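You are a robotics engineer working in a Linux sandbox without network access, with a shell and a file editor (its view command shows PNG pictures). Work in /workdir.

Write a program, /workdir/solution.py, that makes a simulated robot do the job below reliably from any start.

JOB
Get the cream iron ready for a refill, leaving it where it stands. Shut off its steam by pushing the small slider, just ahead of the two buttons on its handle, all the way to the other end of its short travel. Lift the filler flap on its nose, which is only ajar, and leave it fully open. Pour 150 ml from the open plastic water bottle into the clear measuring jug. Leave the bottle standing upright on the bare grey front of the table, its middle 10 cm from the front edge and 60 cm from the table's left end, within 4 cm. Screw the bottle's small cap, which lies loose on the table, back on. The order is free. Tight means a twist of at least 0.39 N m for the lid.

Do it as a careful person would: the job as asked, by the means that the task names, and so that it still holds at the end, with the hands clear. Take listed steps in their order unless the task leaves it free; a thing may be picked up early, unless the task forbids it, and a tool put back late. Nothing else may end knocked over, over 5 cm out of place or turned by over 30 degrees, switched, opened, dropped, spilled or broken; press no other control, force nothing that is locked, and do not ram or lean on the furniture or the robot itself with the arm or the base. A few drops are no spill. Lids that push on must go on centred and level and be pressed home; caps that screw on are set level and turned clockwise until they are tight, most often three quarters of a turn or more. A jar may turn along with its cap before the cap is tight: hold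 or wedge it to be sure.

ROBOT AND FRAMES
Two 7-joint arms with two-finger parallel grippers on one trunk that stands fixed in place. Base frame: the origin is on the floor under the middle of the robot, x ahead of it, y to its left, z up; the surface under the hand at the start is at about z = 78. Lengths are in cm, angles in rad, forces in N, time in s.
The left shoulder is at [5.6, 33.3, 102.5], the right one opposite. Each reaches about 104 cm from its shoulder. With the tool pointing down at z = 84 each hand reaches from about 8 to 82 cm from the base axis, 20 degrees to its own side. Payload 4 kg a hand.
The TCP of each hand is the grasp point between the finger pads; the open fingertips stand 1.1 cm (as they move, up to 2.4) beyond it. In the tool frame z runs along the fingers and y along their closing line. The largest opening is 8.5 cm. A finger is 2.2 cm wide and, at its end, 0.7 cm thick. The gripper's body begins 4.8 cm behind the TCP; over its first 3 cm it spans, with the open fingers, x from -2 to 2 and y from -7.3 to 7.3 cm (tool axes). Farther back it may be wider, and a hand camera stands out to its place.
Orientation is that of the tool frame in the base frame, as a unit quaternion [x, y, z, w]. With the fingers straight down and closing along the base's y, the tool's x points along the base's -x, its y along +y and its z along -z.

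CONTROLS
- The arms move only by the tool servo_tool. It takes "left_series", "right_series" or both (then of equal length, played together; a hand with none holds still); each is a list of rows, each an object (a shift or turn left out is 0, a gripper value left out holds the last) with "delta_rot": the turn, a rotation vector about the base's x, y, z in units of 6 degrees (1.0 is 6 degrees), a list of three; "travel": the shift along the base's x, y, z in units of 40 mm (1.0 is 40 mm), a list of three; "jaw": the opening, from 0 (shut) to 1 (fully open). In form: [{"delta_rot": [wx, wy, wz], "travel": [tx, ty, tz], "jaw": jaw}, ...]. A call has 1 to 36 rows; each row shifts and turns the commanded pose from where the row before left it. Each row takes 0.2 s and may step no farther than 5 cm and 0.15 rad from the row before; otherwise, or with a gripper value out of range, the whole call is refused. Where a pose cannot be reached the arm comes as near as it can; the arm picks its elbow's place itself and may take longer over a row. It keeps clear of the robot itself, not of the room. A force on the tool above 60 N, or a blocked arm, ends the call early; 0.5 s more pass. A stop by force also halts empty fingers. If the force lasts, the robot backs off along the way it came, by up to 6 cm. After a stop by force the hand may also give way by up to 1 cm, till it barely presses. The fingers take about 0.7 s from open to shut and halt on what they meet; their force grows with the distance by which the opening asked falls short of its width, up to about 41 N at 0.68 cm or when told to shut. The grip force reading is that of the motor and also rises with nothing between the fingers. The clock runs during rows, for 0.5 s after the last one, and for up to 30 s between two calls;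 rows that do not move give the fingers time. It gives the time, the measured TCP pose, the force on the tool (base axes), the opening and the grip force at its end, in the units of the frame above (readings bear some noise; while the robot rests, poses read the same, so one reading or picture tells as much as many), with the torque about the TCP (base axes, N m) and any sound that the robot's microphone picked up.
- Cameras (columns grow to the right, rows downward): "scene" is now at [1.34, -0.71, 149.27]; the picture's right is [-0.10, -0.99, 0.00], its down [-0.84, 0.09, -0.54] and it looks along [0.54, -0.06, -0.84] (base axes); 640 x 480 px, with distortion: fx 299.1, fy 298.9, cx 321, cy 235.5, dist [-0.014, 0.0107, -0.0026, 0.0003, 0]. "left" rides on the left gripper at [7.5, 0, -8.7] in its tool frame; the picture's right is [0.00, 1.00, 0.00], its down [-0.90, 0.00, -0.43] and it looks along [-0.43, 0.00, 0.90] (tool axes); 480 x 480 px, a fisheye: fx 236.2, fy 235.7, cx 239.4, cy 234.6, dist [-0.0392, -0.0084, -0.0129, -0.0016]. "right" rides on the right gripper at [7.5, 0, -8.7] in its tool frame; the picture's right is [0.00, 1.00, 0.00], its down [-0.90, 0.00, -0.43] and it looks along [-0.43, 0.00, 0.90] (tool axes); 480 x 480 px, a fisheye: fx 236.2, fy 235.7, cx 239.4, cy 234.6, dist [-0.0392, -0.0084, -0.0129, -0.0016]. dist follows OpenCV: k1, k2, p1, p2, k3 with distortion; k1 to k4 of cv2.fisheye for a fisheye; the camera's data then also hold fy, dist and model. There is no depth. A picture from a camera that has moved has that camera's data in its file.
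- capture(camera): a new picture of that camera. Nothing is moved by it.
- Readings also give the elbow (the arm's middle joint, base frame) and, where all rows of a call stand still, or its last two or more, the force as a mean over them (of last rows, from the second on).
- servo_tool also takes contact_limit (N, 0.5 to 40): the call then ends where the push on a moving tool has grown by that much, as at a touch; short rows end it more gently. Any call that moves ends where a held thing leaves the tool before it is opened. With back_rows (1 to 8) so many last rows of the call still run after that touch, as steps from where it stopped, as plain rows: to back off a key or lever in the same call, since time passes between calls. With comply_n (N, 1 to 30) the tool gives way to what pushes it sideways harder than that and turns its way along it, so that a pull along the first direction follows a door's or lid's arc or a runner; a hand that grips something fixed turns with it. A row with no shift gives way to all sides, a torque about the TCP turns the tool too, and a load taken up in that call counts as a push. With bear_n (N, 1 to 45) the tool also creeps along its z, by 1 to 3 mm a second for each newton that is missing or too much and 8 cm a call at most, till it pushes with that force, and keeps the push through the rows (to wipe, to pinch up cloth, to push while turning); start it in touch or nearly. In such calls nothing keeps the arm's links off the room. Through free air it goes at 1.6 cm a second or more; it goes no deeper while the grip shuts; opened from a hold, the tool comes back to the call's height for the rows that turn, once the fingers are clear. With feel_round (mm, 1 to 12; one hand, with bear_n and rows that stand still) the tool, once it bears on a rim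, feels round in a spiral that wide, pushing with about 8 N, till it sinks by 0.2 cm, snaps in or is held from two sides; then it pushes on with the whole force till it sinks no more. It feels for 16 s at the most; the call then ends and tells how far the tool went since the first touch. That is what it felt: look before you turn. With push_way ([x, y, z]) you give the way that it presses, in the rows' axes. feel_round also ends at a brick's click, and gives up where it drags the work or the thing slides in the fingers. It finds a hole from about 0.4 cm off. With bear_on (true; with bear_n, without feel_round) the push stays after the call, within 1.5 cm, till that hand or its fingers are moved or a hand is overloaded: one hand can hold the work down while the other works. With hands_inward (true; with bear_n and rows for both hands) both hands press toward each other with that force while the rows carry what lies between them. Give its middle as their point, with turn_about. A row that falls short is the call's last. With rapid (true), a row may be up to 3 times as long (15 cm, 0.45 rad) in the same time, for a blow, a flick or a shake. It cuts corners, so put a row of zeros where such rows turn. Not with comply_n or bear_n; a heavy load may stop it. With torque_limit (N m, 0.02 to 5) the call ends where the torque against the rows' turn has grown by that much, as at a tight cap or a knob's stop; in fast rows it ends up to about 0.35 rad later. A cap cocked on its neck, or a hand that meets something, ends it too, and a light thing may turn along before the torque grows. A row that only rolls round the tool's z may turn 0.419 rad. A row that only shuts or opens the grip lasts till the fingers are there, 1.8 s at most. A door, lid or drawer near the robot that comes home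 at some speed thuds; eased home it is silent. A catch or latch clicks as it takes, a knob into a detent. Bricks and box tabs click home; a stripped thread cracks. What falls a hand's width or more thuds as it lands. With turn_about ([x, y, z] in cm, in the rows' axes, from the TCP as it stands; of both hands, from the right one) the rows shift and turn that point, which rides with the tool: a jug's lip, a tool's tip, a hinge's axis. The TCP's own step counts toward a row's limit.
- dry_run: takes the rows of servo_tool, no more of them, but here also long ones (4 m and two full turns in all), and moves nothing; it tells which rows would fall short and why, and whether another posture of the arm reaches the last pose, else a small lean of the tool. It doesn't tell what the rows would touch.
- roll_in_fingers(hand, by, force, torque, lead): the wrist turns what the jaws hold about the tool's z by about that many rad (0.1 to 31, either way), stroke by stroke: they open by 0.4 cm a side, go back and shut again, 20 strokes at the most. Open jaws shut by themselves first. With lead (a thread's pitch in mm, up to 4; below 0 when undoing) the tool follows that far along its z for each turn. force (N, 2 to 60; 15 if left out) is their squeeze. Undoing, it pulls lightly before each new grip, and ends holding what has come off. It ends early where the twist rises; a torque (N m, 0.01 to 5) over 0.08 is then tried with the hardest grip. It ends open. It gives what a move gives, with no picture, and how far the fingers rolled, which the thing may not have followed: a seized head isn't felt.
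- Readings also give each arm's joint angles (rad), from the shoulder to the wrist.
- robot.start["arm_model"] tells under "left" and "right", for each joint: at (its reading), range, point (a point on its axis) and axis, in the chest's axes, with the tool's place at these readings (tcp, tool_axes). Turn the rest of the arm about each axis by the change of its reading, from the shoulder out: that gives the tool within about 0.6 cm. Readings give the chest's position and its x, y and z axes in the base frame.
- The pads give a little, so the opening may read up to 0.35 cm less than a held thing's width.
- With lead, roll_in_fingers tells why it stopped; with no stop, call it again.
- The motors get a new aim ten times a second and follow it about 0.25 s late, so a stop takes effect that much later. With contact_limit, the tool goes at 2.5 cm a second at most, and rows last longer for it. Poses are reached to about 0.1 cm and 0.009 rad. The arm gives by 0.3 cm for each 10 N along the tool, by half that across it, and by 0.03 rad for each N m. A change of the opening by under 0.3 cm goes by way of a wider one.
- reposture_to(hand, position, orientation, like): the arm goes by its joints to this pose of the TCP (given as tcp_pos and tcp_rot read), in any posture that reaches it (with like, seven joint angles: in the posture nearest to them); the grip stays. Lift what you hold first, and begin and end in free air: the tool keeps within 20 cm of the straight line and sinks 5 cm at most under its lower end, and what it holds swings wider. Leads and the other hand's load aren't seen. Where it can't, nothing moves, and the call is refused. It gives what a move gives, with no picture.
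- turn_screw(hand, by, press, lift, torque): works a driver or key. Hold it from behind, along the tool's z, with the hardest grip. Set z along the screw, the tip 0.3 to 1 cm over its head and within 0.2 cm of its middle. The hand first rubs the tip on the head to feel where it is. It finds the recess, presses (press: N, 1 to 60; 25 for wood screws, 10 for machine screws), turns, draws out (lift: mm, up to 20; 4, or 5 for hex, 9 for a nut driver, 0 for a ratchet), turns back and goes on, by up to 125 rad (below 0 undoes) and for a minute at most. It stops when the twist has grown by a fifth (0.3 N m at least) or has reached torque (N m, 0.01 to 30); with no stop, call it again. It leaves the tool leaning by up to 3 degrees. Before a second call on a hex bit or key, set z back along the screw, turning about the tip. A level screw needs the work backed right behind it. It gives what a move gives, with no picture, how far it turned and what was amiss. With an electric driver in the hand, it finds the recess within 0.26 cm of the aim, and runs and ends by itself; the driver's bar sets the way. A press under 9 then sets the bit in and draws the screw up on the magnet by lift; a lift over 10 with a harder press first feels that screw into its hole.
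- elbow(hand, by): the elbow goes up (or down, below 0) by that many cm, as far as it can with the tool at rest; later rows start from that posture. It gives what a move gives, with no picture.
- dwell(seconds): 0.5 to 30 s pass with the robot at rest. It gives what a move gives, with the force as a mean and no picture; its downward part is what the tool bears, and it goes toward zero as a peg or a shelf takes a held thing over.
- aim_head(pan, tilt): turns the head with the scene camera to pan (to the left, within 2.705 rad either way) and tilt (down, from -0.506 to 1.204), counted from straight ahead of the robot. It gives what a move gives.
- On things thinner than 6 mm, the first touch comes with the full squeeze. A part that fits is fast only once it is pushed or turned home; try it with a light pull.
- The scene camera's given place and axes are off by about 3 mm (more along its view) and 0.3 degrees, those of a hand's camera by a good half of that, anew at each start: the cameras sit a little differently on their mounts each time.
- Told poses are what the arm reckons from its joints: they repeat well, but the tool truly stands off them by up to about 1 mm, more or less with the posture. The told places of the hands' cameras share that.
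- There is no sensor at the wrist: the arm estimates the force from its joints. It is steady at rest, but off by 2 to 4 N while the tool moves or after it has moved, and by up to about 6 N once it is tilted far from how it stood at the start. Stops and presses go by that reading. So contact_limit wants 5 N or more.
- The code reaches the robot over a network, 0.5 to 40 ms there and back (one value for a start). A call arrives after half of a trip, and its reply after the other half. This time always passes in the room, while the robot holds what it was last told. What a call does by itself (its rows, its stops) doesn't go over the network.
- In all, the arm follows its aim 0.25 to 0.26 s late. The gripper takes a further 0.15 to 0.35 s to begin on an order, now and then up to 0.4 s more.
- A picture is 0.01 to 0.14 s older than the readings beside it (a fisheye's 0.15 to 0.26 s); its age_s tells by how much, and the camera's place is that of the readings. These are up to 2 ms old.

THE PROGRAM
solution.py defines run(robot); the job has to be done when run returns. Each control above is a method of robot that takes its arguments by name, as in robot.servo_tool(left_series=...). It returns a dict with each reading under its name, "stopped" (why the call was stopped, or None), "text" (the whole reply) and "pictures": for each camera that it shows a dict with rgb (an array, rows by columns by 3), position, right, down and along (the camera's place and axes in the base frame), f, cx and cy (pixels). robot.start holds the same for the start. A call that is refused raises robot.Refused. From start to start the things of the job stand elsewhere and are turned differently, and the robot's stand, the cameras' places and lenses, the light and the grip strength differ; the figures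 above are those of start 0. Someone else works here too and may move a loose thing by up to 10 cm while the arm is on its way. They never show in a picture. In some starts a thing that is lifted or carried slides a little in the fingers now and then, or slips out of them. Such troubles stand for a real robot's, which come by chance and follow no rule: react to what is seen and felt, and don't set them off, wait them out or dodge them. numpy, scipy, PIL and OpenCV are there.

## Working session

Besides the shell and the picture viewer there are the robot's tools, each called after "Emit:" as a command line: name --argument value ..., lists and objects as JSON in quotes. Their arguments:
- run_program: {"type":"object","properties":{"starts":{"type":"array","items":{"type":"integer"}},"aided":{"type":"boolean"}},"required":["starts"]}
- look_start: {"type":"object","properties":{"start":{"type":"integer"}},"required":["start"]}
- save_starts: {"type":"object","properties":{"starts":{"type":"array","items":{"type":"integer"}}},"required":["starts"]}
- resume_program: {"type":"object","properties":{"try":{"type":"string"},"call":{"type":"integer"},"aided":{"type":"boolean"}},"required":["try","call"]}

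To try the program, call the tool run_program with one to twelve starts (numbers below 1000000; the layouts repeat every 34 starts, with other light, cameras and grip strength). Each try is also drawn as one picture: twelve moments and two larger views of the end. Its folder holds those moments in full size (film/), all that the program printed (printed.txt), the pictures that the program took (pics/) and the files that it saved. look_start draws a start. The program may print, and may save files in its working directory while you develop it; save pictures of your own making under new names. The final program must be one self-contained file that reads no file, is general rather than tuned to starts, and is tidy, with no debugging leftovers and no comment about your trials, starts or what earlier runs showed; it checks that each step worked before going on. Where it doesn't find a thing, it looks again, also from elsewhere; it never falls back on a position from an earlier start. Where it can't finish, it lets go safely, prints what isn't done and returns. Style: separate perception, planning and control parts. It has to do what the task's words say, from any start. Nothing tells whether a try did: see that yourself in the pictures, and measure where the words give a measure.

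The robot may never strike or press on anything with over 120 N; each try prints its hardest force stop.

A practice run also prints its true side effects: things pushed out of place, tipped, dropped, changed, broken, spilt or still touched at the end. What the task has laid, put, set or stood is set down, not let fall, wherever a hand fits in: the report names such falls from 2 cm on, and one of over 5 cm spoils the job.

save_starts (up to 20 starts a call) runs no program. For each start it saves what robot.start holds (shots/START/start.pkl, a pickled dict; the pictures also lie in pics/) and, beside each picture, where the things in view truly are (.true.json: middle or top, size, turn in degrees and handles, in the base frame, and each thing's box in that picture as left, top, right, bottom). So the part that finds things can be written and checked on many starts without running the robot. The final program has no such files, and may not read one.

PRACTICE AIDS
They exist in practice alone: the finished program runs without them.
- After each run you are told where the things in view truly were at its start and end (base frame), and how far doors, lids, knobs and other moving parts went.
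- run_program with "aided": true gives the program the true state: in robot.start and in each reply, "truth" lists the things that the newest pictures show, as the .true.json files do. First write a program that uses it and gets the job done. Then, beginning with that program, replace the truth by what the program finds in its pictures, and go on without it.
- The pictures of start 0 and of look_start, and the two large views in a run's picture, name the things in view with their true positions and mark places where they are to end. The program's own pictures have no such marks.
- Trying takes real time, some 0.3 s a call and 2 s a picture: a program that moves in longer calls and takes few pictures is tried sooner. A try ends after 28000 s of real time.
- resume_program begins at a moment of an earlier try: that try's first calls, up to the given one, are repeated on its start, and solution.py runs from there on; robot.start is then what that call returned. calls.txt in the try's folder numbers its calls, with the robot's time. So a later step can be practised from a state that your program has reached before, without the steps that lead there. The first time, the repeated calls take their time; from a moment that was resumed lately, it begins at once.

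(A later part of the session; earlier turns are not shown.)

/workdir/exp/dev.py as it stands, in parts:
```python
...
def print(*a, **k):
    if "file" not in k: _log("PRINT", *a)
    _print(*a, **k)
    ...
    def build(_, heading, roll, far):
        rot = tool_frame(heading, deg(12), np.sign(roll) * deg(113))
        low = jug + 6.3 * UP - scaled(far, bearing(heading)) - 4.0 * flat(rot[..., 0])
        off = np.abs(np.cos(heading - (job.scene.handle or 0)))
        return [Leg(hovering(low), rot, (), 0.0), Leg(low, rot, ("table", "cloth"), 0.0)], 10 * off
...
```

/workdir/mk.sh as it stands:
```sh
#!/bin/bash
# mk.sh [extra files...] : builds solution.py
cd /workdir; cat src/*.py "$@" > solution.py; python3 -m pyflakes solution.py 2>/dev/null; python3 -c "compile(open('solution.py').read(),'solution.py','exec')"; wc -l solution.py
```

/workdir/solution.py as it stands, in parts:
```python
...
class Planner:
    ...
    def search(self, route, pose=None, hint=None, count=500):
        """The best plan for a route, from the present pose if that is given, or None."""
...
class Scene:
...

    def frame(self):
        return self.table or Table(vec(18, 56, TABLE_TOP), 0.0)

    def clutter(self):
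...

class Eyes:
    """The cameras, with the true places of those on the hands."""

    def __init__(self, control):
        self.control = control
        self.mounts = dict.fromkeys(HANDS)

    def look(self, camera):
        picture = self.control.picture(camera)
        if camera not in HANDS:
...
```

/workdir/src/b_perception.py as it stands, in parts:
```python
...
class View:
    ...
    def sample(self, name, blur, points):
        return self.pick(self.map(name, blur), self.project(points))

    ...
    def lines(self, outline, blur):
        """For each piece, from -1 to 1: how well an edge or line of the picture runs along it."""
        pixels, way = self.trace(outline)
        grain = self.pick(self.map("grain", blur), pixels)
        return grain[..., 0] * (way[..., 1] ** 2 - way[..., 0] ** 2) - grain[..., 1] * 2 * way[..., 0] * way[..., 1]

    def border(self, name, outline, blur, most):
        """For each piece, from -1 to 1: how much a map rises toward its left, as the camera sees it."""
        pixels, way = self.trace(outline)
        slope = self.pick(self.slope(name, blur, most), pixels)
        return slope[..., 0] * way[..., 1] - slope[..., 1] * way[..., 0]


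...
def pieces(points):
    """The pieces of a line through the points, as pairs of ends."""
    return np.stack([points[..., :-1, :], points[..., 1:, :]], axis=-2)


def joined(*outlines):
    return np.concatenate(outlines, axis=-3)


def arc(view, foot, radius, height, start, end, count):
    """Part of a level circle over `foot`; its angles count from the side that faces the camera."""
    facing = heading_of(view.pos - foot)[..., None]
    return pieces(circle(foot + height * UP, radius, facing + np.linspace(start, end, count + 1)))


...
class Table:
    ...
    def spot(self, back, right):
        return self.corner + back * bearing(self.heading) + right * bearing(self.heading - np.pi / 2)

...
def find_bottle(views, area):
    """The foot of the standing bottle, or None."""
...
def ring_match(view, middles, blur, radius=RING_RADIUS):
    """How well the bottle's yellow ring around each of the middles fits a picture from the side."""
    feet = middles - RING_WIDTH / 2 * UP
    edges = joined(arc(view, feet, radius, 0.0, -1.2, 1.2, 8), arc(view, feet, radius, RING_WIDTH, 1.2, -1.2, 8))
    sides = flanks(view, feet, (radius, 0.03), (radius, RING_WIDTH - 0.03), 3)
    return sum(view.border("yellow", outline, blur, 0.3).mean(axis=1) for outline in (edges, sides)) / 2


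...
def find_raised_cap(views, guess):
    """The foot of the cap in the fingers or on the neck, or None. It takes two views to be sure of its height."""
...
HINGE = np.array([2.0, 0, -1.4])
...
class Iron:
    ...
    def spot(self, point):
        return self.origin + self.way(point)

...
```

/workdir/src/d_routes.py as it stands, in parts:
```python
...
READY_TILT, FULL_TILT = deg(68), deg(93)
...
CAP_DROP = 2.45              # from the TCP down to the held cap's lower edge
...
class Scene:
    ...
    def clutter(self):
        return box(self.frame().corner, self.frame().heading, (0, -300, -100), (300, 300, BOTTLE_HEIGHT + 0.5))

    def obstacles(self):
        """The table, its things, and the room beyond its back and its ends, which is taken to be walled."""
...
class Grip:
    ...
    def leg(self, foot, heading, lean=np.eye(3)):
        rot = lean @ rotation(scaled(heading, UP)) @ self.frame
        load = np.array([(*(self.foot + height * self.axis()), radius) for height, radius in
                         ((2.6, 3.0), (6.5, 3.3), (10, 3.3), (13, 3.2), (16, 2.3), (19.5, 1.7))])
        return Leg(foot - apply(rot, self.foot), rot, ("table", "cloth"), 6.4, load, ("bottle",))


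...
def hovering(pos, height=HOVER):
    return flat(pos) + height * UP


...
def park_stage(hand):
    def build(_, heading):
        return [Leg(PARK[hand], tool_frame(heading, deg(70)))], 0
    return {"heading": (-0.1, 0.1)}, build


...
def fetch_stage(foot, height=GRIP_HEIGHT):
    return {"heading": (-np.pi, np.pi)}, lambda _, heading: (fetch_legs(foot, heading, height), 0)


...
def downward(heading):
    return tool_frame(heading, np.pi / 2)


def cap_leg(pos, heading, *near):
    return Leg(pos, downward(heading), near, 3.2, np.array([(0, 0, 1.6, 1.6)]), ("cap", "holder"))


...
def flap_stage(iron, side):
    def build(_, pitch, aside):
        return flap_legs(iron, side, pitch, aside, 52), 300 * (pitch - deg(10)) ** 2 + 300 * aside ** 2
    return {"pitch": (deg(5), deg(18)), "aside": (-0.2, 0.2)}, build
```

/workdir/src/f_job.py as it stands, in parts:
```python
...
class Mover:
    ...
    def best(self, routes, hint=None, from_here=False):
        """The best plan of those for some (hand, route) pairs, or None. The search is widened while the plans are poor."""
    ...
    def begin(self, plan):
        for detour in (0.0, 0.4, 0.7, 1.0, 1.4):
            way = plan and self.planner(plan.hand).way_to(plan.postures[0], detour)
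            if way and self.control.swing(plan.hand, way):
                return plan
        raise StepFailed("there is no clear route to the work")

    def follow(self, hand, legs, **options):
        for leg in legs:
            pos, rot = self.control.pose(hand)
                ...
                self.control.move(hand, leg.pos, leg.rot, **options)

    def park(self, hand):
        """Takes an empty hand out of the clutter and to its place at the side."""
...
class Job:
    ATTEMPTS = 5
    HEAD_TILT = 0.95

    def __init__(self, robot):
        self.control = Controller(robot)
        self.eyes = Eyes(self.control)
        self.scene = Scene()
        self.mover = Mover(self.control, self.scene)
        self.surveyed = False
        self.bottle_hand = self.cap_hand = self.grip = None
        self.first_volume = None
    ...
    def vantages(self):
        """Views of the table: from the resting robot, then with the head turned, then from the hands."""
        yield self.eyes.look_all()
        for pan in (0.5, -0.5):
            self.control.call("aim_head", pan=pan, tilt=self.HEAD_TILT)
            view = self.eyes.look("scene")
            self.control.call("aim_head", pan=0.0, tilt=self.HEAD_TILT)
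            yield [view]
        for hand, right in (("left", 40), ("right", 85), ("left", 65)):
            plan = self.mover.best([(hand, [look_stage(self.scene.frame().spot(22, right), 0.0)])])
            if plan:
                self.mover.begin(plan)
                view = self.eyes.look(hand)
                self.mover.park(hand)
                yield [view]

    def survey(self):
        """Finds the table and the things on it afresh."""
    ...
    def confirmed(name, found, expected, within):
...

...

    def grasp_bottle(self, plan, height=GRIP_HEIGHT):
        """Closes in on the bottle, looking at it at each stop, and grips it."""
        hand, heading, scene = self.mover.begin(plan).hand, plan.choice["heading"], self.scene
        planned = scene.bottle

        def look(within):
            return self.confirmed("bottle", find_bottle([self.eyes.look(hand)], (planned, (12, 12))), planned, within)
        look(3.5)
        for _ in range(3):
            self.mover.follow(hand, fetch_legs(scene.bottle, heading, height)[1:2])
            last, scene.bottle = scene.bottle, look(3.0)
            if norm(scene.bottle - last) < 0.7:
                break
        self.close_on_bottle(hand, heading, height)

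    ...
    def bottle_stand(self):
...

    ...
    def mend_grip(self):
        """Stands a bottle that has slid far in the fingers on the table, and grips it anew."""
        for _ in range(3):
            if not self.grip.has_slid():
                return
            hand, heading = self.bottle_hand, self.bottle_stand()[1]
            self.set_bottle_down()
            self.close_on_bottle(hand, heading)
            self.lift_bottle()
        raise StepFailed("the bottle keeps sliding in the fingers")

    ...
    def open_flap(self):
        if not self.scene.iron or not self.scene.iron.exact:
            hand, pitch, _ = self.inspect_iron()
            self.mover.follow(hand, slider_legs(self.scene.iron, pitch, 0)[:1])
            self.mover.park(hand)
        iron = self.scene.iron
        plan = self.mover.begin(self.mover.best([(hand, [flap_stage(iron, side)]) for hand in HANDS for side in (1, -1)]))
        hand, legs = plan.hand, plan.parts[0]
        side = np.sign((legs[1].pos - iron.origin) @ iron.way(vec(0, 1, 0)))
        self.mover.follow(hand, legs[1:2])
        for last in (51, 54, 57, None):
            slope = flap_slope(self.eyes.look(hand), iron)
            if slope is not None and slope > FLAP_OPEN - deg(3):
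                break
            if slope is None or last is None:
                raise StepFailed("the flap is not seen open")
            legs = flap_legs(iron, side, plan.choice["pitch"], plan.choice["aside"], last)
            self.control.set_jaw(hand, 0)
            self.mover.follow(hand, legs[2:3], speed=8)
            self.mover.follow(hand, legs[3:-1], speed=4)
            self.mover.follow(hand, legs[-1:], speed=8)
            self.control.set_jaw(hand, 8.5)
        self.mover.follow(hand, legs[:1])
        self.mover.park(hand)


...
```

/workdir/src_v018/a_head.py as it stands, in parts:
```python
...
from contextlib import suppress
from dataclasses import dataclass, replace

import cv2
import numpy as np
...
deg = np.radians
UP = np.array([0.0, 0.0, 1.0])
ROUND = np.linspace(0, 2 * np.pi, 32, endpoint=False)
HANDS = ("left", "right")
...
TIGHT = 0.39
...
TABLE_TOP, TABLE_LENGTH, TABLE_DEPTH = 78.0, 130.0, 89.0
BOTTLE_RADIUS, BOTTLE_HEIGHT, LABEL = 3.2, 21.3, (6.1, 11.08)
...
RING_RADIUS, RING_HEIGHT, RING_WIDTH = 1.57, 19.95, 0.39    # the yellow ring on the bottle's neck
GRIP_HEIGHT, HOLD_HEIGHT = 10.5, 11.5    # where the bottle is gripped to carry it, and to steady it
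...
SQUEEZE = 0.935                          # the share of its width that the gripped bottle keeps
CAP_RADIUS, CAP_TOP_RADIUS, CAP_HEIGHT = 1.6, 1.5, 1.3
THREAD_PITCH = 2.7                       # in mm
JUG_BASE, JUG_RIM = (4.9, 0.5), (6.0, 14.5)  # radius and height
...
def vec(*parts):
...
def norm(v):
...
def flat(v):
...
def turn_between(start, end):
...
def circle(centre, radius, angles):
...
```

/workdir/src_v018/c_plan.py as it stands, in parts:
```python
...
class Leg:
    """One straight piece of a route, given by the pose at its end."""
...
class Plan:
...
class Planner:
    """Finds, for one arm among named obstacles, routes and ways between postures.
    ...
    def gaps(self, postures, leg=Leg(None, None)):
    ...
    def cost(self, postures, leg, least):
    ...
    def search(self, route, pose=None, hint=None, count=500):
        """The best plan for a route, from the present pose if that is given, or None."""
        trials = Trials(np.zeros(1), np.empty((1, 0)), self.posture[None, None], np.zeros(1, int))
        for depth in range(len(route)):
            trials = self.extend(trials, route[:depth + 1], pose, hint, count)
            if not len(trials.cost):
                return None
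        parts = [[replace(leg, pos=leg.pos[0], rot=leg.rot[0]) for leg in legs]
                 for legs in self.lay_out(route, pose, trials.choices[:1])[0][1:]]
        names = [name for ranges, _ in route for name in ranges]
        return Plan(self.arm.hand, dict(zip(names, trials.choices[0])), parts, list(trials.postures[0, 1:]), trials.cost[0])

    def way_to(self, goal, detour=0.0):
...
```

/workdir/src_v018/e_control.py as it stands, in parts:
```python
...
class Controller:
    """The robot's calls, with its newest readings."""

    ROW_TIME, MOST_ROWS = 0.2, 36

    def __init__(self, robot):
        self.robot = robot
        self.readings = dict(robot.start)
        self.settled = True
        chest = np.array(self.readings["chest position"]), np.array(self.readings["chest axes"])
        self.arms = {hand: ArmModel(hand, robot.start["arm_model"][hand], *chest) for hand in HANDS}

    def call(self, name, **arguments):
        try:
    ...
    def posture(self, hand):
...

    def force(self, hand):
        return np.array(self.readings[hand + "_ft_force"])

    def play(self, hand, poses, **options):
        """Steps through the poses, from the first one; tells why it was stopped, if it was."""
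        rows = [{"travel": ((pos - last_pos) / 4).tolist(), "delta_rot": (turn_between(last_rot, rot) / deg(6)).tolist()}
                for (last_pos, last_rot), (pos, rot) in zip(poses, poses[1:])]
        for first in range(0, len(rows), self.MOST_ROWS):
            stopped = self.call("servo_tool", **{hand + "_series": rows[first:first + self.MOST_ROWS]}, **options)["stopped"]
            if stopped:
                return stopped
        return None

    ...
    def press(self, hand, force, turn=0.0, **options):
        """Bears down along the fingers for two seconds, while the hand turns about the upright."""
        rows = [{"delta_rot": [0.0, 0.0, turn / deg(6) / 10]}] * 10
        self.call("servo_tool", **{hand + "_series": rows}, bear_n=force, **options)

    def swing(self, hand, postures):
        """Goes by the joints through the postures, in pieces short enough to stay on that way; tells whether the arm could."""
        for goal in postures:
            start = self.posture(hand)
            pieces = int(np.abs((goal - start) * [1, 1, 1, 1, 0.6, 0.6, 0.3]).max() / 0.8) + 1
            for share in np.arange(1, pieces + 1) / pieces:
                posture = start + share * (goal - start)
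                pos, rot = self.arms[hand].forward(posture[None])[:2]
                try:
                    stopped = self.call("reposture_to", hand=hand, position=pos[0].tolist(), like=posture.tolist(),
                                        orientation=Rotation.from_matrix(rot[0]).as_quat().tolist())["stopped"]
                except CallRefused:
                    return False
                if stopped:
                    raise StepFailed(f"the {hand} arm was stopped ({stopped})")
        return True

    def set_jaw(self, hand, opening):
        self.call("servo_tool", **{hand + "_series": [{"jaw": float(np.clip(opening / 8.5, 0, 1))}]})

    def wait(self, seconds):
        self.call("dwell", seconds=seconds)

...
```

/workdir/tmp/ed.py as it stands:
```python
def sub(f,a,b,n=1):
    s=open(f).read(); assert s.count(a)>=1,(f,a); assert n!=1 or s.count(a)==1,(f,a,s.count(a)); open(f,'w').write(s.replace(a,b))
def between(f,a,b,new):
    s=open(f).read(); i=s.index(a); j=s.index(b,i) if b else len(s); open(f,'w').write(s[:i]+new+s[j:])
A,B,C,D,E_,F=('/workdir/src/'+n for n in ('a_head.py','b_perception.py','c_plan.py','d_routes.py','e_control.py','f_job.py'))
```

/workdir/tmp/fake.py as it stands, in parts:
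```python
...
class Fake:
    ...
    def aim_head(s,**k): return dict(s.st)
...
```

```bash
cd /workdir && cp solution.py tmp/solution_v019.py && awk 'length>120{print FILENAME":"FNR": "$0}' src/*.py | sed 's#src/##'; python3 -m black --version; python3 -m pylint --version; which ruff flake8
```

```text
a_head.py:29: BOTTLE_INSIDE = np.array([(0.3, 3.13), (13.0, 3.13), (14.0, 2.95), (16.0, 2.28), (18.5, 1.2), (19.0, 1.08), (21.3, 1.08)])
b_perception.py:142:     axes = [c + step * np.arange(-round(span / step), round(span / step) + 1) for c, span, step in zip(centre, spans, steps)]
b_perception.py:280:         fit = view.lines(body, blur).mean(axis=1) + view.lines(label, blur).mean(axis=1) + np.clip(4 * (ring - around), -0.3, 0.6)
b_perception.py:294:     """The middle of the bottle's ring, seen from the side and near by; or None. Of two good fits, that nearer the guess wins."""
b_perception.py:296:         return lambda middles: ring_match(view, middles, blur) - 0.15 * np.minimum(norm(flat(middles - guess)), 1.0) ** 2
b_perception.py:333:         far, near = ((view.lines(edge, 1.2) - view.border("yellow", edge, 1.2, 0.04)).mean(axis=1) for edge in (far, near))
b_perception.py:346: JUG_SPOUT = np.array([(-5.5, 2.2, 14.5), (-6.1, 1.2, 14.5), (-7.0, 0.2, 14.5), (-7.0, -0.2, 14.5), (-6.1, -1.2, 14.5), (-5.5, -2.2, 14.5)])
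b_perception.py:368:             fit = view.lines(joined(edges, spout), 1.0).mean(axis=1) + view.border("bright", edges, 1.0, 0.1).mean(axis=1)
b_perception.py:390:         inside, around = (view.sample("yellow", 1.0, circle(feet + CAP_HEIGHT / 2 * UP, radius, ROUND[::2])) for radius in (0.7, 3.8))
b_perception.py:410:             outline = joined(arc(above, feet, RING_RADIUS, 0.0, -1.5, 1.5, 10), arc(above, feet, RING_RADIUS, RING_WIDTH, 1.6, 2 * np.pi - 1.6, 10))
b_perception.py:411:             return (above.border("yellow", outline, blur, 0.3).mean(axis=1) + ring_match(beside, middles, blur, RING_RADIUS * SQUEEZE)) / 2
b_perception.py:439: BUTTON = both_sides([(2.07, 0.2), (1.85, 0.55), (1.4, 0.8), (0.5, 0.92), (-0.5, 0.92), (-1.4, 0.85), (-1.85, 0.6), (-2.07, 0.2)])
b_perception.py:440: FLAP = both_sides([(6.5, 0.3), (6.25, 0.85), (5.7, 1.3), (4.8, 1.55), (3.8, 1.72), (2.8, 1.8), (1.8, 1.82), (0.8, 1.75), (0.25, 1.4), (0.2, 0.5)])
b_perception.py:470:             return np.mean([view.sample("cream", blur, body).mean(axis=1) - 0.6 * view.sample("cream", blur, around).mean(axis=1)
b_perception.py:510:             oval = HINGE + vec(x + along * np.cos(slope) - across * np.sin(slope), 0, z + along * np.sin(slope) + across * np.cos(slope))
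b_perception.py:512:             return (view.border("bright", outline, blur, 0.15) + view.border("yellow", outline, blur, 0.1)).mean(axis=1) / 2
c_plan.py:172:         A failure costs more the sooner it comes. From a `tight` place, the first leg only must not get nearer to anything.
c_plan.py:177:             least = np.minimum(self.gaps(postures[:1], leg) - 0.3, self.LEAST_GAP) if tight and not index else self.LEAST_GAP
c_plan.py:189:                 cost[live] += np.where(passed, 0.5 * norm(moved - postures[live]), self.FAILED * (1 + len(legs) - index - share))
c_plan.py:201:             return replace(leg, pos=np.broadcast_to(leg.pos, (len(choices), 3)), rot=np.broadcast_to(leg.rot, (len(choices), 3, 3)))
c_plan.py:235:                 cost += np.where(reached, self.cost(seeds, legs[0], self.LEAST_GAP), np.inf) + 0.5 * norm(seeds - self.posture)
c_plan.py:256:         return Plan(self.arm.hand, dict(zip(names, trials.choices[0])), parts, list(trials.postures[0, 1:]), trials.cost[0])
c_plan.py:259:         """Postures to pass on a clear way to `goal` by the joints, strewn by at least `detour` about the direct one; or None."""
c_plan.py:273:             wanted = np.minimum(start_room + 6 * norm(passed - start)[:, None], goal_room + 6 * norm(passed - goal)[:, None])
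d_routes.py:173:         legs = [Leg(behind, last.rot, ("bottle", "cap", "table", "cloth", "iron"), opening), Leg(clear, last.rot, (), opening)]
d_routes.py:196:     legs = [grip.leg(hovering(foot, TABLE_TOP + CARRY), heading + share * turn) for foot, share in ((start, 0), (via, 0.5), (end, 1))]
d_routes.py:210:     """To the jug's side, over it and back. A tilt about the fingers' length is best, as it cannot turn the bottle in them."""
d_routes.py:214:         tilted = [tilted_leg(grip, scene.jug, heading, heading + way, tilt) for tilt in (READY_TILT, FULL_TILT, READY_TILT)]
d_routes.py:244:         legs = [Leg(hover, rot), Leg(cap + 9 * UP, rot, ("cap",)), Leg(cap + CAP_DROP * UP, rot, ("cap", "table", "cloth"), 5.0)]
d_routes.py:245:         return [replace(leg, gone=("holder",)) for leg in legs] + [cap_leg(cap + 9 * UP, heading, "table", "cloth")], 0.2 * inward
d_routes.py:251:     return {"heading": (-np.pi, np.pi)}, lambda _, heading: ([Leg(bottle + (BOTTLE_HEIGHT + 9) * UP, downward(heading))], 0)
d_routes.py:262:         legs += [Leg(neck, downward(heading - share * CAP_TURN), ("bottle", "holder"), 4.5, gone=("cap",)) for share in (0, 0.5, 1)]
e_control.py:42:         rows = [{"travel": ((pos - last_pos) / 4).tolist(), "delta_rot": (turn_between(last_rot, rot) / deg(6)).tolist()}
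e_control.py:45:             stopped = self.call("servo_tool", **{hand + "_series": rows[first:first + self.MOST_ROWS]}, **options)["stopped"]
e_control.py:70:         return self.play(hand, [(pos + s * shift, rot) for s in np.linspace(0, 1, rows + 1)], contact_limit=limit) is not None
e_control.py:78:         """Goes by the joints through the postures, in pieces short enough to stay on that way; tells whether the arm could."""
f_job.py:59:         return Planner(arms[hand], self.scene.obstacles() + robot + list(more), self.scene.clutter(), self.control.posture(hand), self.rng)
f_job.py:62:         """The best plan of those for some (hand, route) pairs, or None. The search is widened while the plans are poor."""
f_job.py:143:         for action in (self.drop_cap_off, self.drop_bottle_off, lambda: self.mover.park("left"), lambda: self.mover.park("right")):
f_job.py:249:         self.mover.follow(self.bottle_hand, [self.grip.leg(hovering(foot, TABLE_TOP + height), heading)], speed=5, **options)
f_job.py:259:         """Grips and lifts the bottle in a way that suits the stages to come; gives the plan, or None if there is none."""
f_job.py:305:         self.scene.bottle = self.confirmed("bottle", find_bottle([view], (self.scene.bottle, (12, 12))), self.scene.bottle, 1.5)
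f_job.py:420:         """Tilts the bottle over the jug for a while, and rights it beside the jug again; tells whether it could pour."""
f_job.py:521:         foot = find_raised_cap([self.eyes.look(hand) for hand in HANDS], self.bottle_stand()[0] + (BOTTLE_HEIGHT - 0.7) * UP)
f_job.py:536:             stopped = self.control.call("roll_in_fingers", hand=hand, by=8.0, force=20, torque=1.5 * TIGHT, lead=THREAD_PITCH)["stopped"]
f_job.py:555:         self.grasp_bottle(self.mover.best([(hold.hand, [fetch_stage(self.scene.bottle, HOLD_HEIGHT)])], hold.choice), HOLD_HEIGHT)
f_job.py:612:         plan = self.mover.begin(self.mover.best([(hand, [flap_stage(iron, side)]) for hand in HANDS for side in (1, -1)]))
python3.13: No module named black
python3.13: No module named pylint
which: no ruff in (/usr/local/sbin:/usr/local/bin:/usr/sbin:/usr/bin:/sbin:/bin)
which: no flake8 in (/usr/local/sbin:/usr/local/bin:/usr/sbin:/usr/bin:/sbin:/bin)
```

```bash
cd /workdir && cp -r src src_v019 && cat > tmp/tidy.py <<'EOF'
exec(open('tmp/ed.py').read())
# ---- head
sub(A,'''BOTTLE_INSIDE = np.array([(0.3, 3.13), (13.0, 3.13), (14.0, 2.95), (16.0, 2.28), (18.5, 1.2), (19.0, 1.08), (21.3, 1.08)])
''','''BOTTLE_INSIDE = np.array([(0.3, 3.13), (13.0, 3.13), (14.0, 2.95), (16.0, 2.28),
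                          (18.5, 1.2), (19.0, 1.08), (21.3, 1.08)])    # height and radius
''')
# ---- perception
sub(B,'''    axes = [c + step * np.arange(-round(span / step), round(span / step) + 1) for c, span, step in zip(centre, spans, steps)]
''','''    axes = [middle + step * np.arange(-round(span / step), round(span / step) + 1)
            for middle, span, step in zip(centre, spans, steps)]
''')
sub(B,'''        fit = view.lines(body, blur).mean(axis=1) + view.lines(label, blur).mean(axis=1) + np.clip(4 * (ring - around), -0.3, 0.6)
''','''        fit = view.lines(body, blur).mean(axis=1) + view.lines(label, blur).mean(axis=1)
        fit = fit + np.clip(4 * (ring - around), -0.3, 0.6)
''')
sub(B,'''    """The middle of the bottle's ring, seen from the side and near by; or None. Of two good fits, that nearer the guess wins."""
    def score(blur):
        return lambda middles: ring_match(view, middles, blur) - 0.15 * np.minimum(norm(flat(middles - guess)), 1.0) ** 2
''','''    """The middle of the bottle's ring, seen from the side and near by; or None. Fits near the guess are favoured."""
    def score(blur):
        def rate(middles):
            return ring_match(view, middles, blur) - 0.15 * np.minimum(norm(flat(middles - guess)), 1.0) ** 2
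        return rate
''')
sub(B,'''        far, near = ((view.lines(edge, 1.2) - view.border("yellow", edge, 1.2, 0.04)).mean(axis=1) for edge in (far, near))
''','''        far, near = ((view.lines(edge, 1.2) - view.border("yellow", edge, 1.2, 0.04)).mean(axis=1)
                     for edge in (far, near))
''')
sub(B,'''JUG_SPOUT = np.array([(-5.5, 2.2, 14.5), (-6.1, 1.2, 14.5), (-7.0, 0.2, 14.5), (-7.0, -0.2, 14.5), (-6.1, -1.2, 14.5), (-5.5, -2.2, 14.5)])
''','''JUG_SPOUT = vec([-5.5, -6.1, -7.0, -7.0, -6.1, -5.5], [2.2, 1.2, 0.2, -0.2, -1.2, -2.2], JUG_RIM[1])
''')
sub(B,'''            fit = view.lines(joined(edges, spout), 1.0).mean(axis=1) + view.border("bright", edges, 1.0, 0.1).mean(axis=1)
''','''            fit = (view.lines(joined(edges, spout), 1.0).mean(axis=1)
                   + view.border("bright", edges, 1.0, 0.1).mean(axis=1))
''')
sub(B,'''        inside, around = (view.sample("yellow", 1.0, circle(feet + CAP_HEIGHT / 2 * UP, radius, ROUND[::2])) for radius in (0.7, 3.8))
''','''        inside, around = (view.sample("yellow", 1.0, circle(feet + CAP_HEIGHT / 2 * UP, radius, ROUND[::2]))
                          for radius in (0.7, 3.8))
''')
sub(B,'''            outline = joined(arc(above, feet, RING_RADIUS, 0.0, -1.5, 1.5, 10), arc(above, feet, RING_RADIUS, RING_WIDTH, 1.6, 2 * np.pi - 1.6, 10))
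            return (above.border("yellow", outline, blur, 0.3).mean(axis=1) + ring_match(beside, middles, blur, RING_RADIUS * SQUEEZE)) / 2
''','''            outline = joined(arc(above, feet, RING_RADIUS, 0.0, -1.5, 1.5, 10),
                             arc(above, feet, RING_RADIUS, RING_WIDTH, 1.6, 2 * np.pi - 1.6, 10))
            return (above.border("yellow", outline, blur, 0.3).mean(axis=1)
                    + ring_match(beside, middles, blur, RING_RADIUS * SQUEEZE)) / 2
''')
sub(B,'''(0.5, 0.92), (-0.5, 0.92), (-1.4, 0.85)''','''(0.5, 0.92),
                     (-0.5, 0.92), (-1.4, 0.85)''')
sub(B,'''(3.8, 1.72), (2.8, 1.8)''','''(3.8, 1.72),
                   (2.8, 1.8)''')
sub(B,'''            return np.mean([view.sample("cream", blur, body).mean(axis=1) - 0.6 * view.sample("cream", blur, around).mean(axis=1)
                            for view in views], axis=0)
''','''            return np.mean([view.sample("cream", blur, body).mean(axis=1)
                            - 0.6 * view.sample("cream", blur, around).mean(axis=1) for view in views], axis=0)
''')
sub(B,'''            oval = HINGE + vec(x + along * np.cos(slope) - across * np.sin(slope), 0, z + along * np.sin(slope) + across * np.cos(slope))
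            outline = pieces(iron.spot(oval))
            return (view.border("bright", outline, blur, 0.15) + view.border("yellow", outline, blur, 0.1)).mean(axis=1) / 2
''','''            oval = HINGE + vec(x + along * np.cos(slope) - across * np.sin(slope), 0,
                               z + along * np.sin(slope) + across * np.cos(slope))
            outline = pieces(iron.spot(oval))
            fit = view.border("bright", outline, blur, 0.15) + view.border("yellow", outline, blur, 0.1)
            return fit.mean(axis=1) / 2
''')
# ---- planner
sub(C,'''        A failure costs more the sooner it comes. From a `tight` place, the first leg only must not get nearer to anything.
''','''        A failure costs more the sooner it comes.
        From a `tight` place, it is enough that the first leg gets no nearer to anything.
''')
sub(C,'''            least = np.minimum(self.gaps(postures[:1], leg) - 0.3, self.LEAST_GAP) if tight and not index else self.LEAST_GAP
''','''            least = self.LEAST_GAP
            if tight and not index:
                least = np.minimum(self.gaps(postures[:1], leg) - 0.3, least)
''')
sub(C,'''                cost[live] += np.where(passed, 0.5 * norm(moved - postures[live]), self.FAILED * (1 + len(legs) - index - share))
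''','''                failure = self.FAILED * (1 + len(legs) - index - share)
                cost[live] += np.where(passed, 0.5 * norm(moved - postures[live]), failure)
''')
sub(C,'''            return replace(leg, pos=np.broadcast_to(leg.pos, (len(choices), 3)), rot=np.broadcast_to(leg.rot, (len(choices), 3, 3)))
''','''            return replace(leg, pos=np.broadcast_to(leg.pos, (len(choices), 3)),
                           rot=np.broadcast_to(leg.rot, (len(choices), 3, 3)))
''')
sub(C,'''                cost += np.where(reached, self.cost(seeds, legs[0], self.LEAST_GAP), np.inf) + 0.5 * norm(seeds - self.posture)
''','''                cost += np.where(reached, self.cost(seeds, legs[0], self.LEAST_GAP), np.inf)
                cost += 0.5 * norm(seeds - self.posture)
''')
sub(C,'''        names = [name for ranges, _ in route for name in ranges]
        return Plan(self.arm.hand, dict(zip(names, trials.choices[0])), parts, list(trials.postures[0, 1:]), trials.cost[0])
''','''        choice = dict(zip((name for ranges, _ in route for name in ranges), trials.choices[0]))
        return Plan(self.arm.hand, choice, parts, list(trials.postures[0, 1:]), trials.cost[0])
''')
sub(C,'''        """Postures to pass on a clear way to `goal` by the joints, strewn by at least `detour` about the direct one; or None."""
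''','''        """Postures on a clear way to `goal` by the joints, about `detour` or more off the direct one; or None."""
''')
sub(C,'''            wanted = np.minimum(start_room + 6 * norm(passed - start)[:, None], goal_room + 6 * norm(passed - goal)[:, None])
''','''            wanted = np.minimum(start_room + 6 * norm(passed - start)[:, None],
                                goal_room + 6 * norm(passed - goal)[:, None])
''')
s=open(C).read().replace('Trials','Drafts').replace('trials','drafts').replace('tries','batch').replace('Each round batch new','Each round samples new'); open(C,'w').write(s)
# ---- routes
sub(D,'''        legs = [Leg(behind, last.rot, ("bottle", "cap", "table", "cloth", "iron"), opening), Leg(clear, last.rot, (), opening)]
''','''        legs = [Leg(behind, last.rot, ("bottle", "cap", "table", "cloth", "iron"), opening),
                Leg(clear, last.rot, (), opening)]
''')
sub(D,'''heading + share * turn) for foot, share in ((start, 0), (via, 0.5), (end, 1))]''','''heading + share * turn)
            for foot, share in ((start, 0), (via, 0.5), (end, 1))]''')
sub(D,'''    """To the jug's side, over it and back. A tilt about the fingers' length is best, as it cannot turn the bottle in them."""
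''','''    """To the jug's side, over it and back. It favours a tilt about the fingers' length, which they hold best."""
''')
sub(D,'''heading + way, tilt) for tilt in (READY_TILT, FULL_TILT, READY_TILT)]''','''heading + way, tilt)
                  for tilt in (READY_TILT, FULL_TILT, READY_TILT)]''')
sub(D,'''        legs = [Leg(hover, rot), Leg(cap + 9 * UP, rot, ("cap",)), Leg(cap + CAP_DROP * UP, rot, ("cap", "table", "cloth"), 5.0)]
        return [replace(leg, gone=("holder",)) for leg in legs] + [cap_leg(cap + 9 * UP, heading, "table", "cloth")], 0.2 * inward
''','''        down = [Leg(hover, rot), Leg(cap + 9 * UP, rot, ("cap",)),
                Leg(cap + CAP_DROP * UP, rot, ("cap", "table", "cloth"), 5.0)]
        up = cap_leg(cap + 9 * UP, heading, "table", "cloth")
        return [replace(leg, gone=("holder",)) for leg in down] + [up], 0.2 * inward
''')
sub(D,'''    return {"heading": (-np.pi, np.pi)}, lambda _, heading: ([Leg(bottle + (BOTTLE_HEIGHT + 9) * UP, downward(heading))], 0)
''','''    def build(_, heading):
        return [Leg(bottle + (BOTTLE_HEIGHT + 9) * UP, downward(heading))], 0
    return {"heading": (-np.pi, np.pi)}, build
''')
sub(D,'''4.5, gone=("cap",)) for share in (0, 0.5, 1)]''','''4.5, gone=("cap",))
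                 for share in (0, 0.5, 1)]''')
# ---- control
sub(E_,'''.tolist(), "delta_rot": (turn_between(last_rot, rot) / deg(6)).tolist()}''','''.tolist(),
                 "delta_rot": (turn_between(last_rot, rot) / deg(6)).tolist()}''')
sub(E_,'''            stopped = self.call("servo_tool", **{hand + "_series": rows[first:first + self.MOST_ROWS]}, **options)["stopped"]
''','''            stopped = self.servo(hand, rows[first:first + self.MOST_ROWS], **options)
''')
sub(E_,'''    def play(self, hand, poses, **options):
''','''    def servo(self, hand, rows, **options):
        return self.call("servo_tool", **{hand + "_series": rows}, **options)["stopped"]

    def play(self, hand, poses, **options):
''')
sub(E_,'''        return self.play(hand, [(pos + s * shift, rot) for s in np.linspace(0, 1, rows + 1)], contact_limit=limit) is not None
''','''        poses = [(pos + share * shift, rot) for share in np.linspace(0, 1, rows + 1)]
        return self.play(hand, poses, contact_limit=limit) is not None
''')
sub(E_,'''        rows = [{"delta_rot": [0.0, 0.0, turn / deg(6) / 10]}] * 10
        self.call("servo_tool", **{hand + "_series": rows}, bear_n=force, **options)
''','''        self.servo(hand, [{"delta_rot": [0.0, 0.0, turn / deg(6) / 10]}] * 10, bear_n=force, **options)

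    def screw(self, hand, turn, torque):
        """Rolls the cap between the fingers along its thread; tells why it was stopped, if it was."""
        return self.call("roll_in_fingers", hand=hand, by=turn, force=20, torque=torque, lead=THREAD_PITCH)["stopped"]
''')
sub(E_,'''        self.call("servo_tool", **{hand + "_series": [{"jaw": float(np.clip(opening / 8.5, 0, 1))}]})
''','''        self.servo(hand, [{"jaw": float(np.clip(opening / 8.5, 0, 1))}])
''')
sub(E_,'''        """Goes by the joints through the postures, in pieces short enough to stay on that way; tells whether the arm could."""
''','''        """Goes by the joints through the postures, in short pieces that keep to that way; tells whether it could."""
''')
sub(E_,'''    def force(self, hand):
        return np.array(self.readings[hand + "_ft_force"])

''','')
sub(E_,'''            pieces = int(np.abs''','''            count = int(np.abs''')
sub(E_,'np.arange(1, pieces + 1) / pieces','np.arange(1, count + 1) / count')
sub(E_,'''    def wait(self, seconds):
''','''    def aim_head(self, pan):
        self.call("aim_head", pan=pan, tilt=self.HEAD_TILT)

    def wait(self, seconds):
''')
sub(E_,'''    ROW_TIME, MOST_ROWS = 0.2, 36
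''','''    ROW_TIME, MOST_ROWS = 0.2, 36
    HEAD_TILT = 0.95
''')
# ---- job
sub(F,'''    ATTEMPTS = 5
    HEAD_TILT = 0.95
''','''    """The steps of the job. Each checks itself, and is begun afresh from a new survey where it fails."""

    ATTEMPTS = 5
''')
sub(F,'self.control.call("aim_head", pan=pan, tilt=self.HEAD_TILT)','self.control.aim_head(pan)')
sub(F,'self.control.call("aim_head", pan=0.0, tilt=self.HEAD_TILT)','self.control.aim_head(0.0)',2)
sub(F,'''        return Planner(arms[hand], self.scene.obstacles() + robot + list(more), self.scene.clutter(), self.control.posture(hand), self.rng)
''','''        obstacles = self.scene.obstacles() + robot + list(more)
        return Planner(arms[hand], obstacles, self.scene.clutter(), self.control.posture(hand), self.rng)
''')
sub(F,'''        """The best plan of those for some (hand, route) pairs, or None. The search is widened while the plans are poor."""
''','''        """The best plan for any of the (hand, route) pairs, or None. The search widens while the plans are poor."""
''')
sub(F,'''        for action in (self.drop_cap_off, self.drop_bottle_off, lambda: self.mover.park("left"), lambda: self.mover.park("right")):
''','''        for action in (self.put_cap_down, self.put_bottle_down, *(partial(self.mover.park, hand) for hand in HANDS)):
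''')
s=open(F).read().replace('drop_cap_off','put_cap_down').replace('drop_bottle_off','put_bottle_down').replace('set_bottle_down','lower_bottle'); open(F,'w').write(s)
sub(A,'''from dataclasses import dataclass, replace
''','''from dataclasses import dataclass, replace
from functools import partial
''')
sub(F,'''        self.mover.follow(self.bottle_hand, [self.grip.leg(hovering(foot, TABLE_TOP + height), heading)], speed=5, **options)
''','''        leg = self.grip.leg(hovering(foot, TABLE_TOP + height), heading)
        self.mover.follow(self.bottle_hand, [leg], speed=5, **options)
''')
sub(F,'''the stages to come; gives the plan, or None if there is none."""''','''the stages to come; gives the plan, or None."""''')
sub(F,'''        view = self.eyes.look(hand)
        self.scene.bottle = self.confirmed("bottle", find_bottle([view], (self.scene.bottle, (12, 12))), self.scene.bottle, 1.5)
        self.mover.follow(hand, legs[:1])
        return view
''','''        self.scene.bottle = self.bottle_near(hand, self.scene.bottle, 1.5)
        self.mover.follow(hand, legs[:1])
''')
sub(F,'''        planned = scene.bottle

        def look(within):
            return self.confirmed("bottle", find_bottle([self.eyes.look(hand)], (planned, (12, 12))), planned, within)
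        look(3.5)
''','''        planned = scene.bottle
        self.bottle_near(hand, planned, 3.5)
''')
sub(F,'last, scene.bottle = scene.bottle, look(3.0)','last, scene.bottle = scene.bottle, self.bottle_near(hand, planned, 3.0)')
sub(F,'''    def grasp_bottle(self, plan, height=GRIP_HEIGHT):
''','''    def bottle_near(self, hand, expected, within):
        """The foot of the standing bottle as that hand sees it, which has to be near the expected place."""
        return self.confirmed("bottle", find_bottle([self.eyes.look(hand)], (expected, (12, 12))), expected, within)

    def grasp_bottle(self, plan, height=GRIP_HEIGHT):
''')
sub(F,'''        """Tilts the bottle over the jug for a while, and rights it beside the jug again; tells whether it could pour."""
''','''        """Tilts the bottle over the jug for a while and rights it beside the jug; tells whether it could pour."""
''')
sub(F,'''        foot = find_raised_cap([self.eyes.look(hand) for hand in HANDS], self.bottle_stand()[0] + (BOTTLE_HEIGHT - 0.7) * UP)
''','''        views = [self.eyes.look(hand) for hand in HANDS]
        foot = find_raised_cap(views, self.bottle_stand()[0] + (BOTTLE_HEIGHT - 0.7) * UP)
''')
sub(F,'''self.control.call("roll_in_fingers", hand=hand, by=8.0, force=20, torque=1.5 * TIGHT, lead=THREAD_PITCH)["stopped"]''','''self.control.screw(hand, 8.0, 1.5 * TIGHT)''')
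sub(F,'''        self.grasp_bottle(self.mover.best([(hold.hand, [fetch_stage(self.scene.bottle, HOLD_HEIGHT)])], hold.choice), HOLD_HEIGHT)
''','''        route = [fetch_stage(self.scene.bottle, HOLD_HEIGHT)]
        self.grasp_bottle(self.mover.best([(hold.hand, route)], hold.choice), HOLD_HEIGHT)
''')
sub(F,'''        plan = self.mover.begin(self.mover.best([(hand, [flap_stage(iron, side)]) for hand in HANDS for side in (1, -1)]))
''','''        routes = [(hand, [flap_stage(iron, side)]) for hand in HANDS for side in (1, -1)]
        plan = self.mover.begin(self.mover.best(routes))
''')
EOF
grep -n "\.force(" src/*.py exp/dev.py exp/faults.py; python3 tmp/tidy.py && ./mk.sh && awk 'length>120{print FILENAME":"FNR": "$0}' src/*.py; grep -n "batch\|Drafts\|drafts" src/c_plan.py; grep -n "drop_\|set_bottle_down" exp/*.py tmp/fake.py | head
```

```text
1983 solution.py
122:class Drafts:
130:        return Drafts(*(field[rows] for field in vars(self).values()))
133:        return Drafts(*map(np.concatenate, zip(vars(self).values(), vars(other).values())))
244:            drafts = Drafts(cost, choices, np.concatenate([postures, passed_by], axis=1), parents)
245:            found = drafts if found is None else found + drafts
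254:        drafts = Drafts(np.zeros(1), np.empty((1, 0)), self.posture[None, None], np.zeros(1, int))
256:            drafts = self.extend(drafts, route[:depth + 1], pose, hint, count)
257:            if not len(drafts.cost):
260:                 for legs in self.lay_out(route, pose, drafts.choices[:1])[0][1:]]
261:        choice = dict(zip((name for ranges, _ in route for name in ranges), drafts.choices[0]))
262:        return Plan(self.arm.hand, choice, parts, list(drafts.postures[0, 1:]), drafts.cost[0])
273:            batch = count if spread else 1
274:            vias = start + (self.rng.uniform(0, 0.5, (batch, 1, 1)) + np.array([[0], [0.5]])) * (goal - start)
275:            vias += spread * (self.rng.normal(size=(batch, 1, 7)) * 0.7 + self.rng.normal(size=(batch, 2, 7)) * 0.4)
277:            stops = np.concatenate([np.tile(start, (batch, 1, 1)), vias, np.tile(goal, (batch, 1, 1))], axis=1)
281:            clear = (room(passed) >= np.minimum(wanted, self.GOOD_GAP)).reshape(batch, -1).all(axis=1)
exp/faults.py:71:    if _once("capdrop_high"):
exp/faults.py:78:    for name, up in (("capdrop7", 4.0), ("capdrop_mid", 11.0)):
```

```bash
cd /workdir && python3 - <<'EOF'
exec(open('tmp/ed.py').read())
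sub(D,'''    def frame(self):
        return self.table or''','''    def frame(self):
        """The table. Until it is seen, a cautious stand-in keeps the arms clear while they look for it."""
        return self.table or''')
sub(F,'''
class Eyes:''','''
class Eyes:''')
EOF
./mk.sh; cat > tmp/lint.py <<'EOF'
import ast,symtable,builtins,re
s=open('/workdir/solution.py').read(); g={}; exec(compile(s,'s','exec'),g)
def walk(t):
    for sym in t.get_symbols():
        n=sym.get_name()
        if sym.is_global() and sym.is_referenced() and n not in g and not hasattr(builtins,n): print('undefined',n,t.get_name())
        if t.get_type()=='function' and sym.is_local() and not sym.is_referenced() and n not in ('_','self') and not n.startswith('.'):
            def used(c): return any((x.get_name()==n and x.is_free()) for x in c.get_symbols())
            if not any(used(c) for c in t.get_children()): print('unused',n,t.get_name(),t.get_lineno())
    for c in t.get_children(): walk(c)
walk(symtable.symtable(s,'s','exec'))
tree=ast.parse(s)
def attrs(cls):
    c=[n for n in tree.body if isinstance(n,ast.ClassDef) and n.name==cls][0]
    return set(dir(g[cls]))|set(getattr(g[cls],'__annotations__',{}))|{n.attr for n in ast.walk(c) if isinstance(n,ast.Attribute) and isinstance(n.ctx,ast.Store)}
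for pre,cls in (('control','Controller'),('mover','Mover'),('eyes','Eyes'),('scene','Scene'),('grip','Grip'),('flow','Flow'),('arm','ArmModel'),('view','View'),('iron','Iron'),('plan','Plan')):
    print(cls,set(re.findall(r'\b'+pre+r'\.(\w+)',s))-attrs(cls))
for c in tree.body:
    if isinstance(c,ast.ClassDef):
        u={n.attr for n in ast.walk(c) if isinstance(n,ast.Attribute) and isinstance(n.value,ast.Name) and n.value.id=='self'}-attrs(c.name)
        if u: print('missing',c.name,u)
        for f in c.body:
            if isinstance(f,ast.FunctionDef) and not f.name.startswith('__') and not re.search(r'\.'+f.name+r'\b',s): print('unused method',c.name,f.name)
for n in g:
    if not n.startswith('__') and len(re.findall(r'\b'+n+r'\b',s))<2: print('unused global',n)
o={}; exec(open('/workdir/tmp/solution_v019.py').read(),o)
import numpy as np
print('consts differ',[k for k in g if k.isupper() and k in o and isinstance(g[k],np.ndarray) and not np.array_equal(g[k],o[k])])
EOF
python3 tmp/lint.py; cp solution.py tmp/solution_v020.py; cp -r src src_v020
```

```text
1984 solution.py
undefined side top
undefined y top
undefined z top
undefined t top
unused score peak 249
unused feet lambda 515
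unused body rate 587
unused around rate 587
unused outline rate 602
unused side spheres 693
unused heading carry_legs 1117
unused edge flap_legs 1219
unused chest __init__ 1246
unused pos creep 1302
unused rot creep 1302
unused route take_bottle 1608
Controller set()
Mover set()
Eyes set()
Scene set()
Grip set()
Flow set()
ArmModel set()
View set()
Iron set()
Plan set()
consts differ []
```

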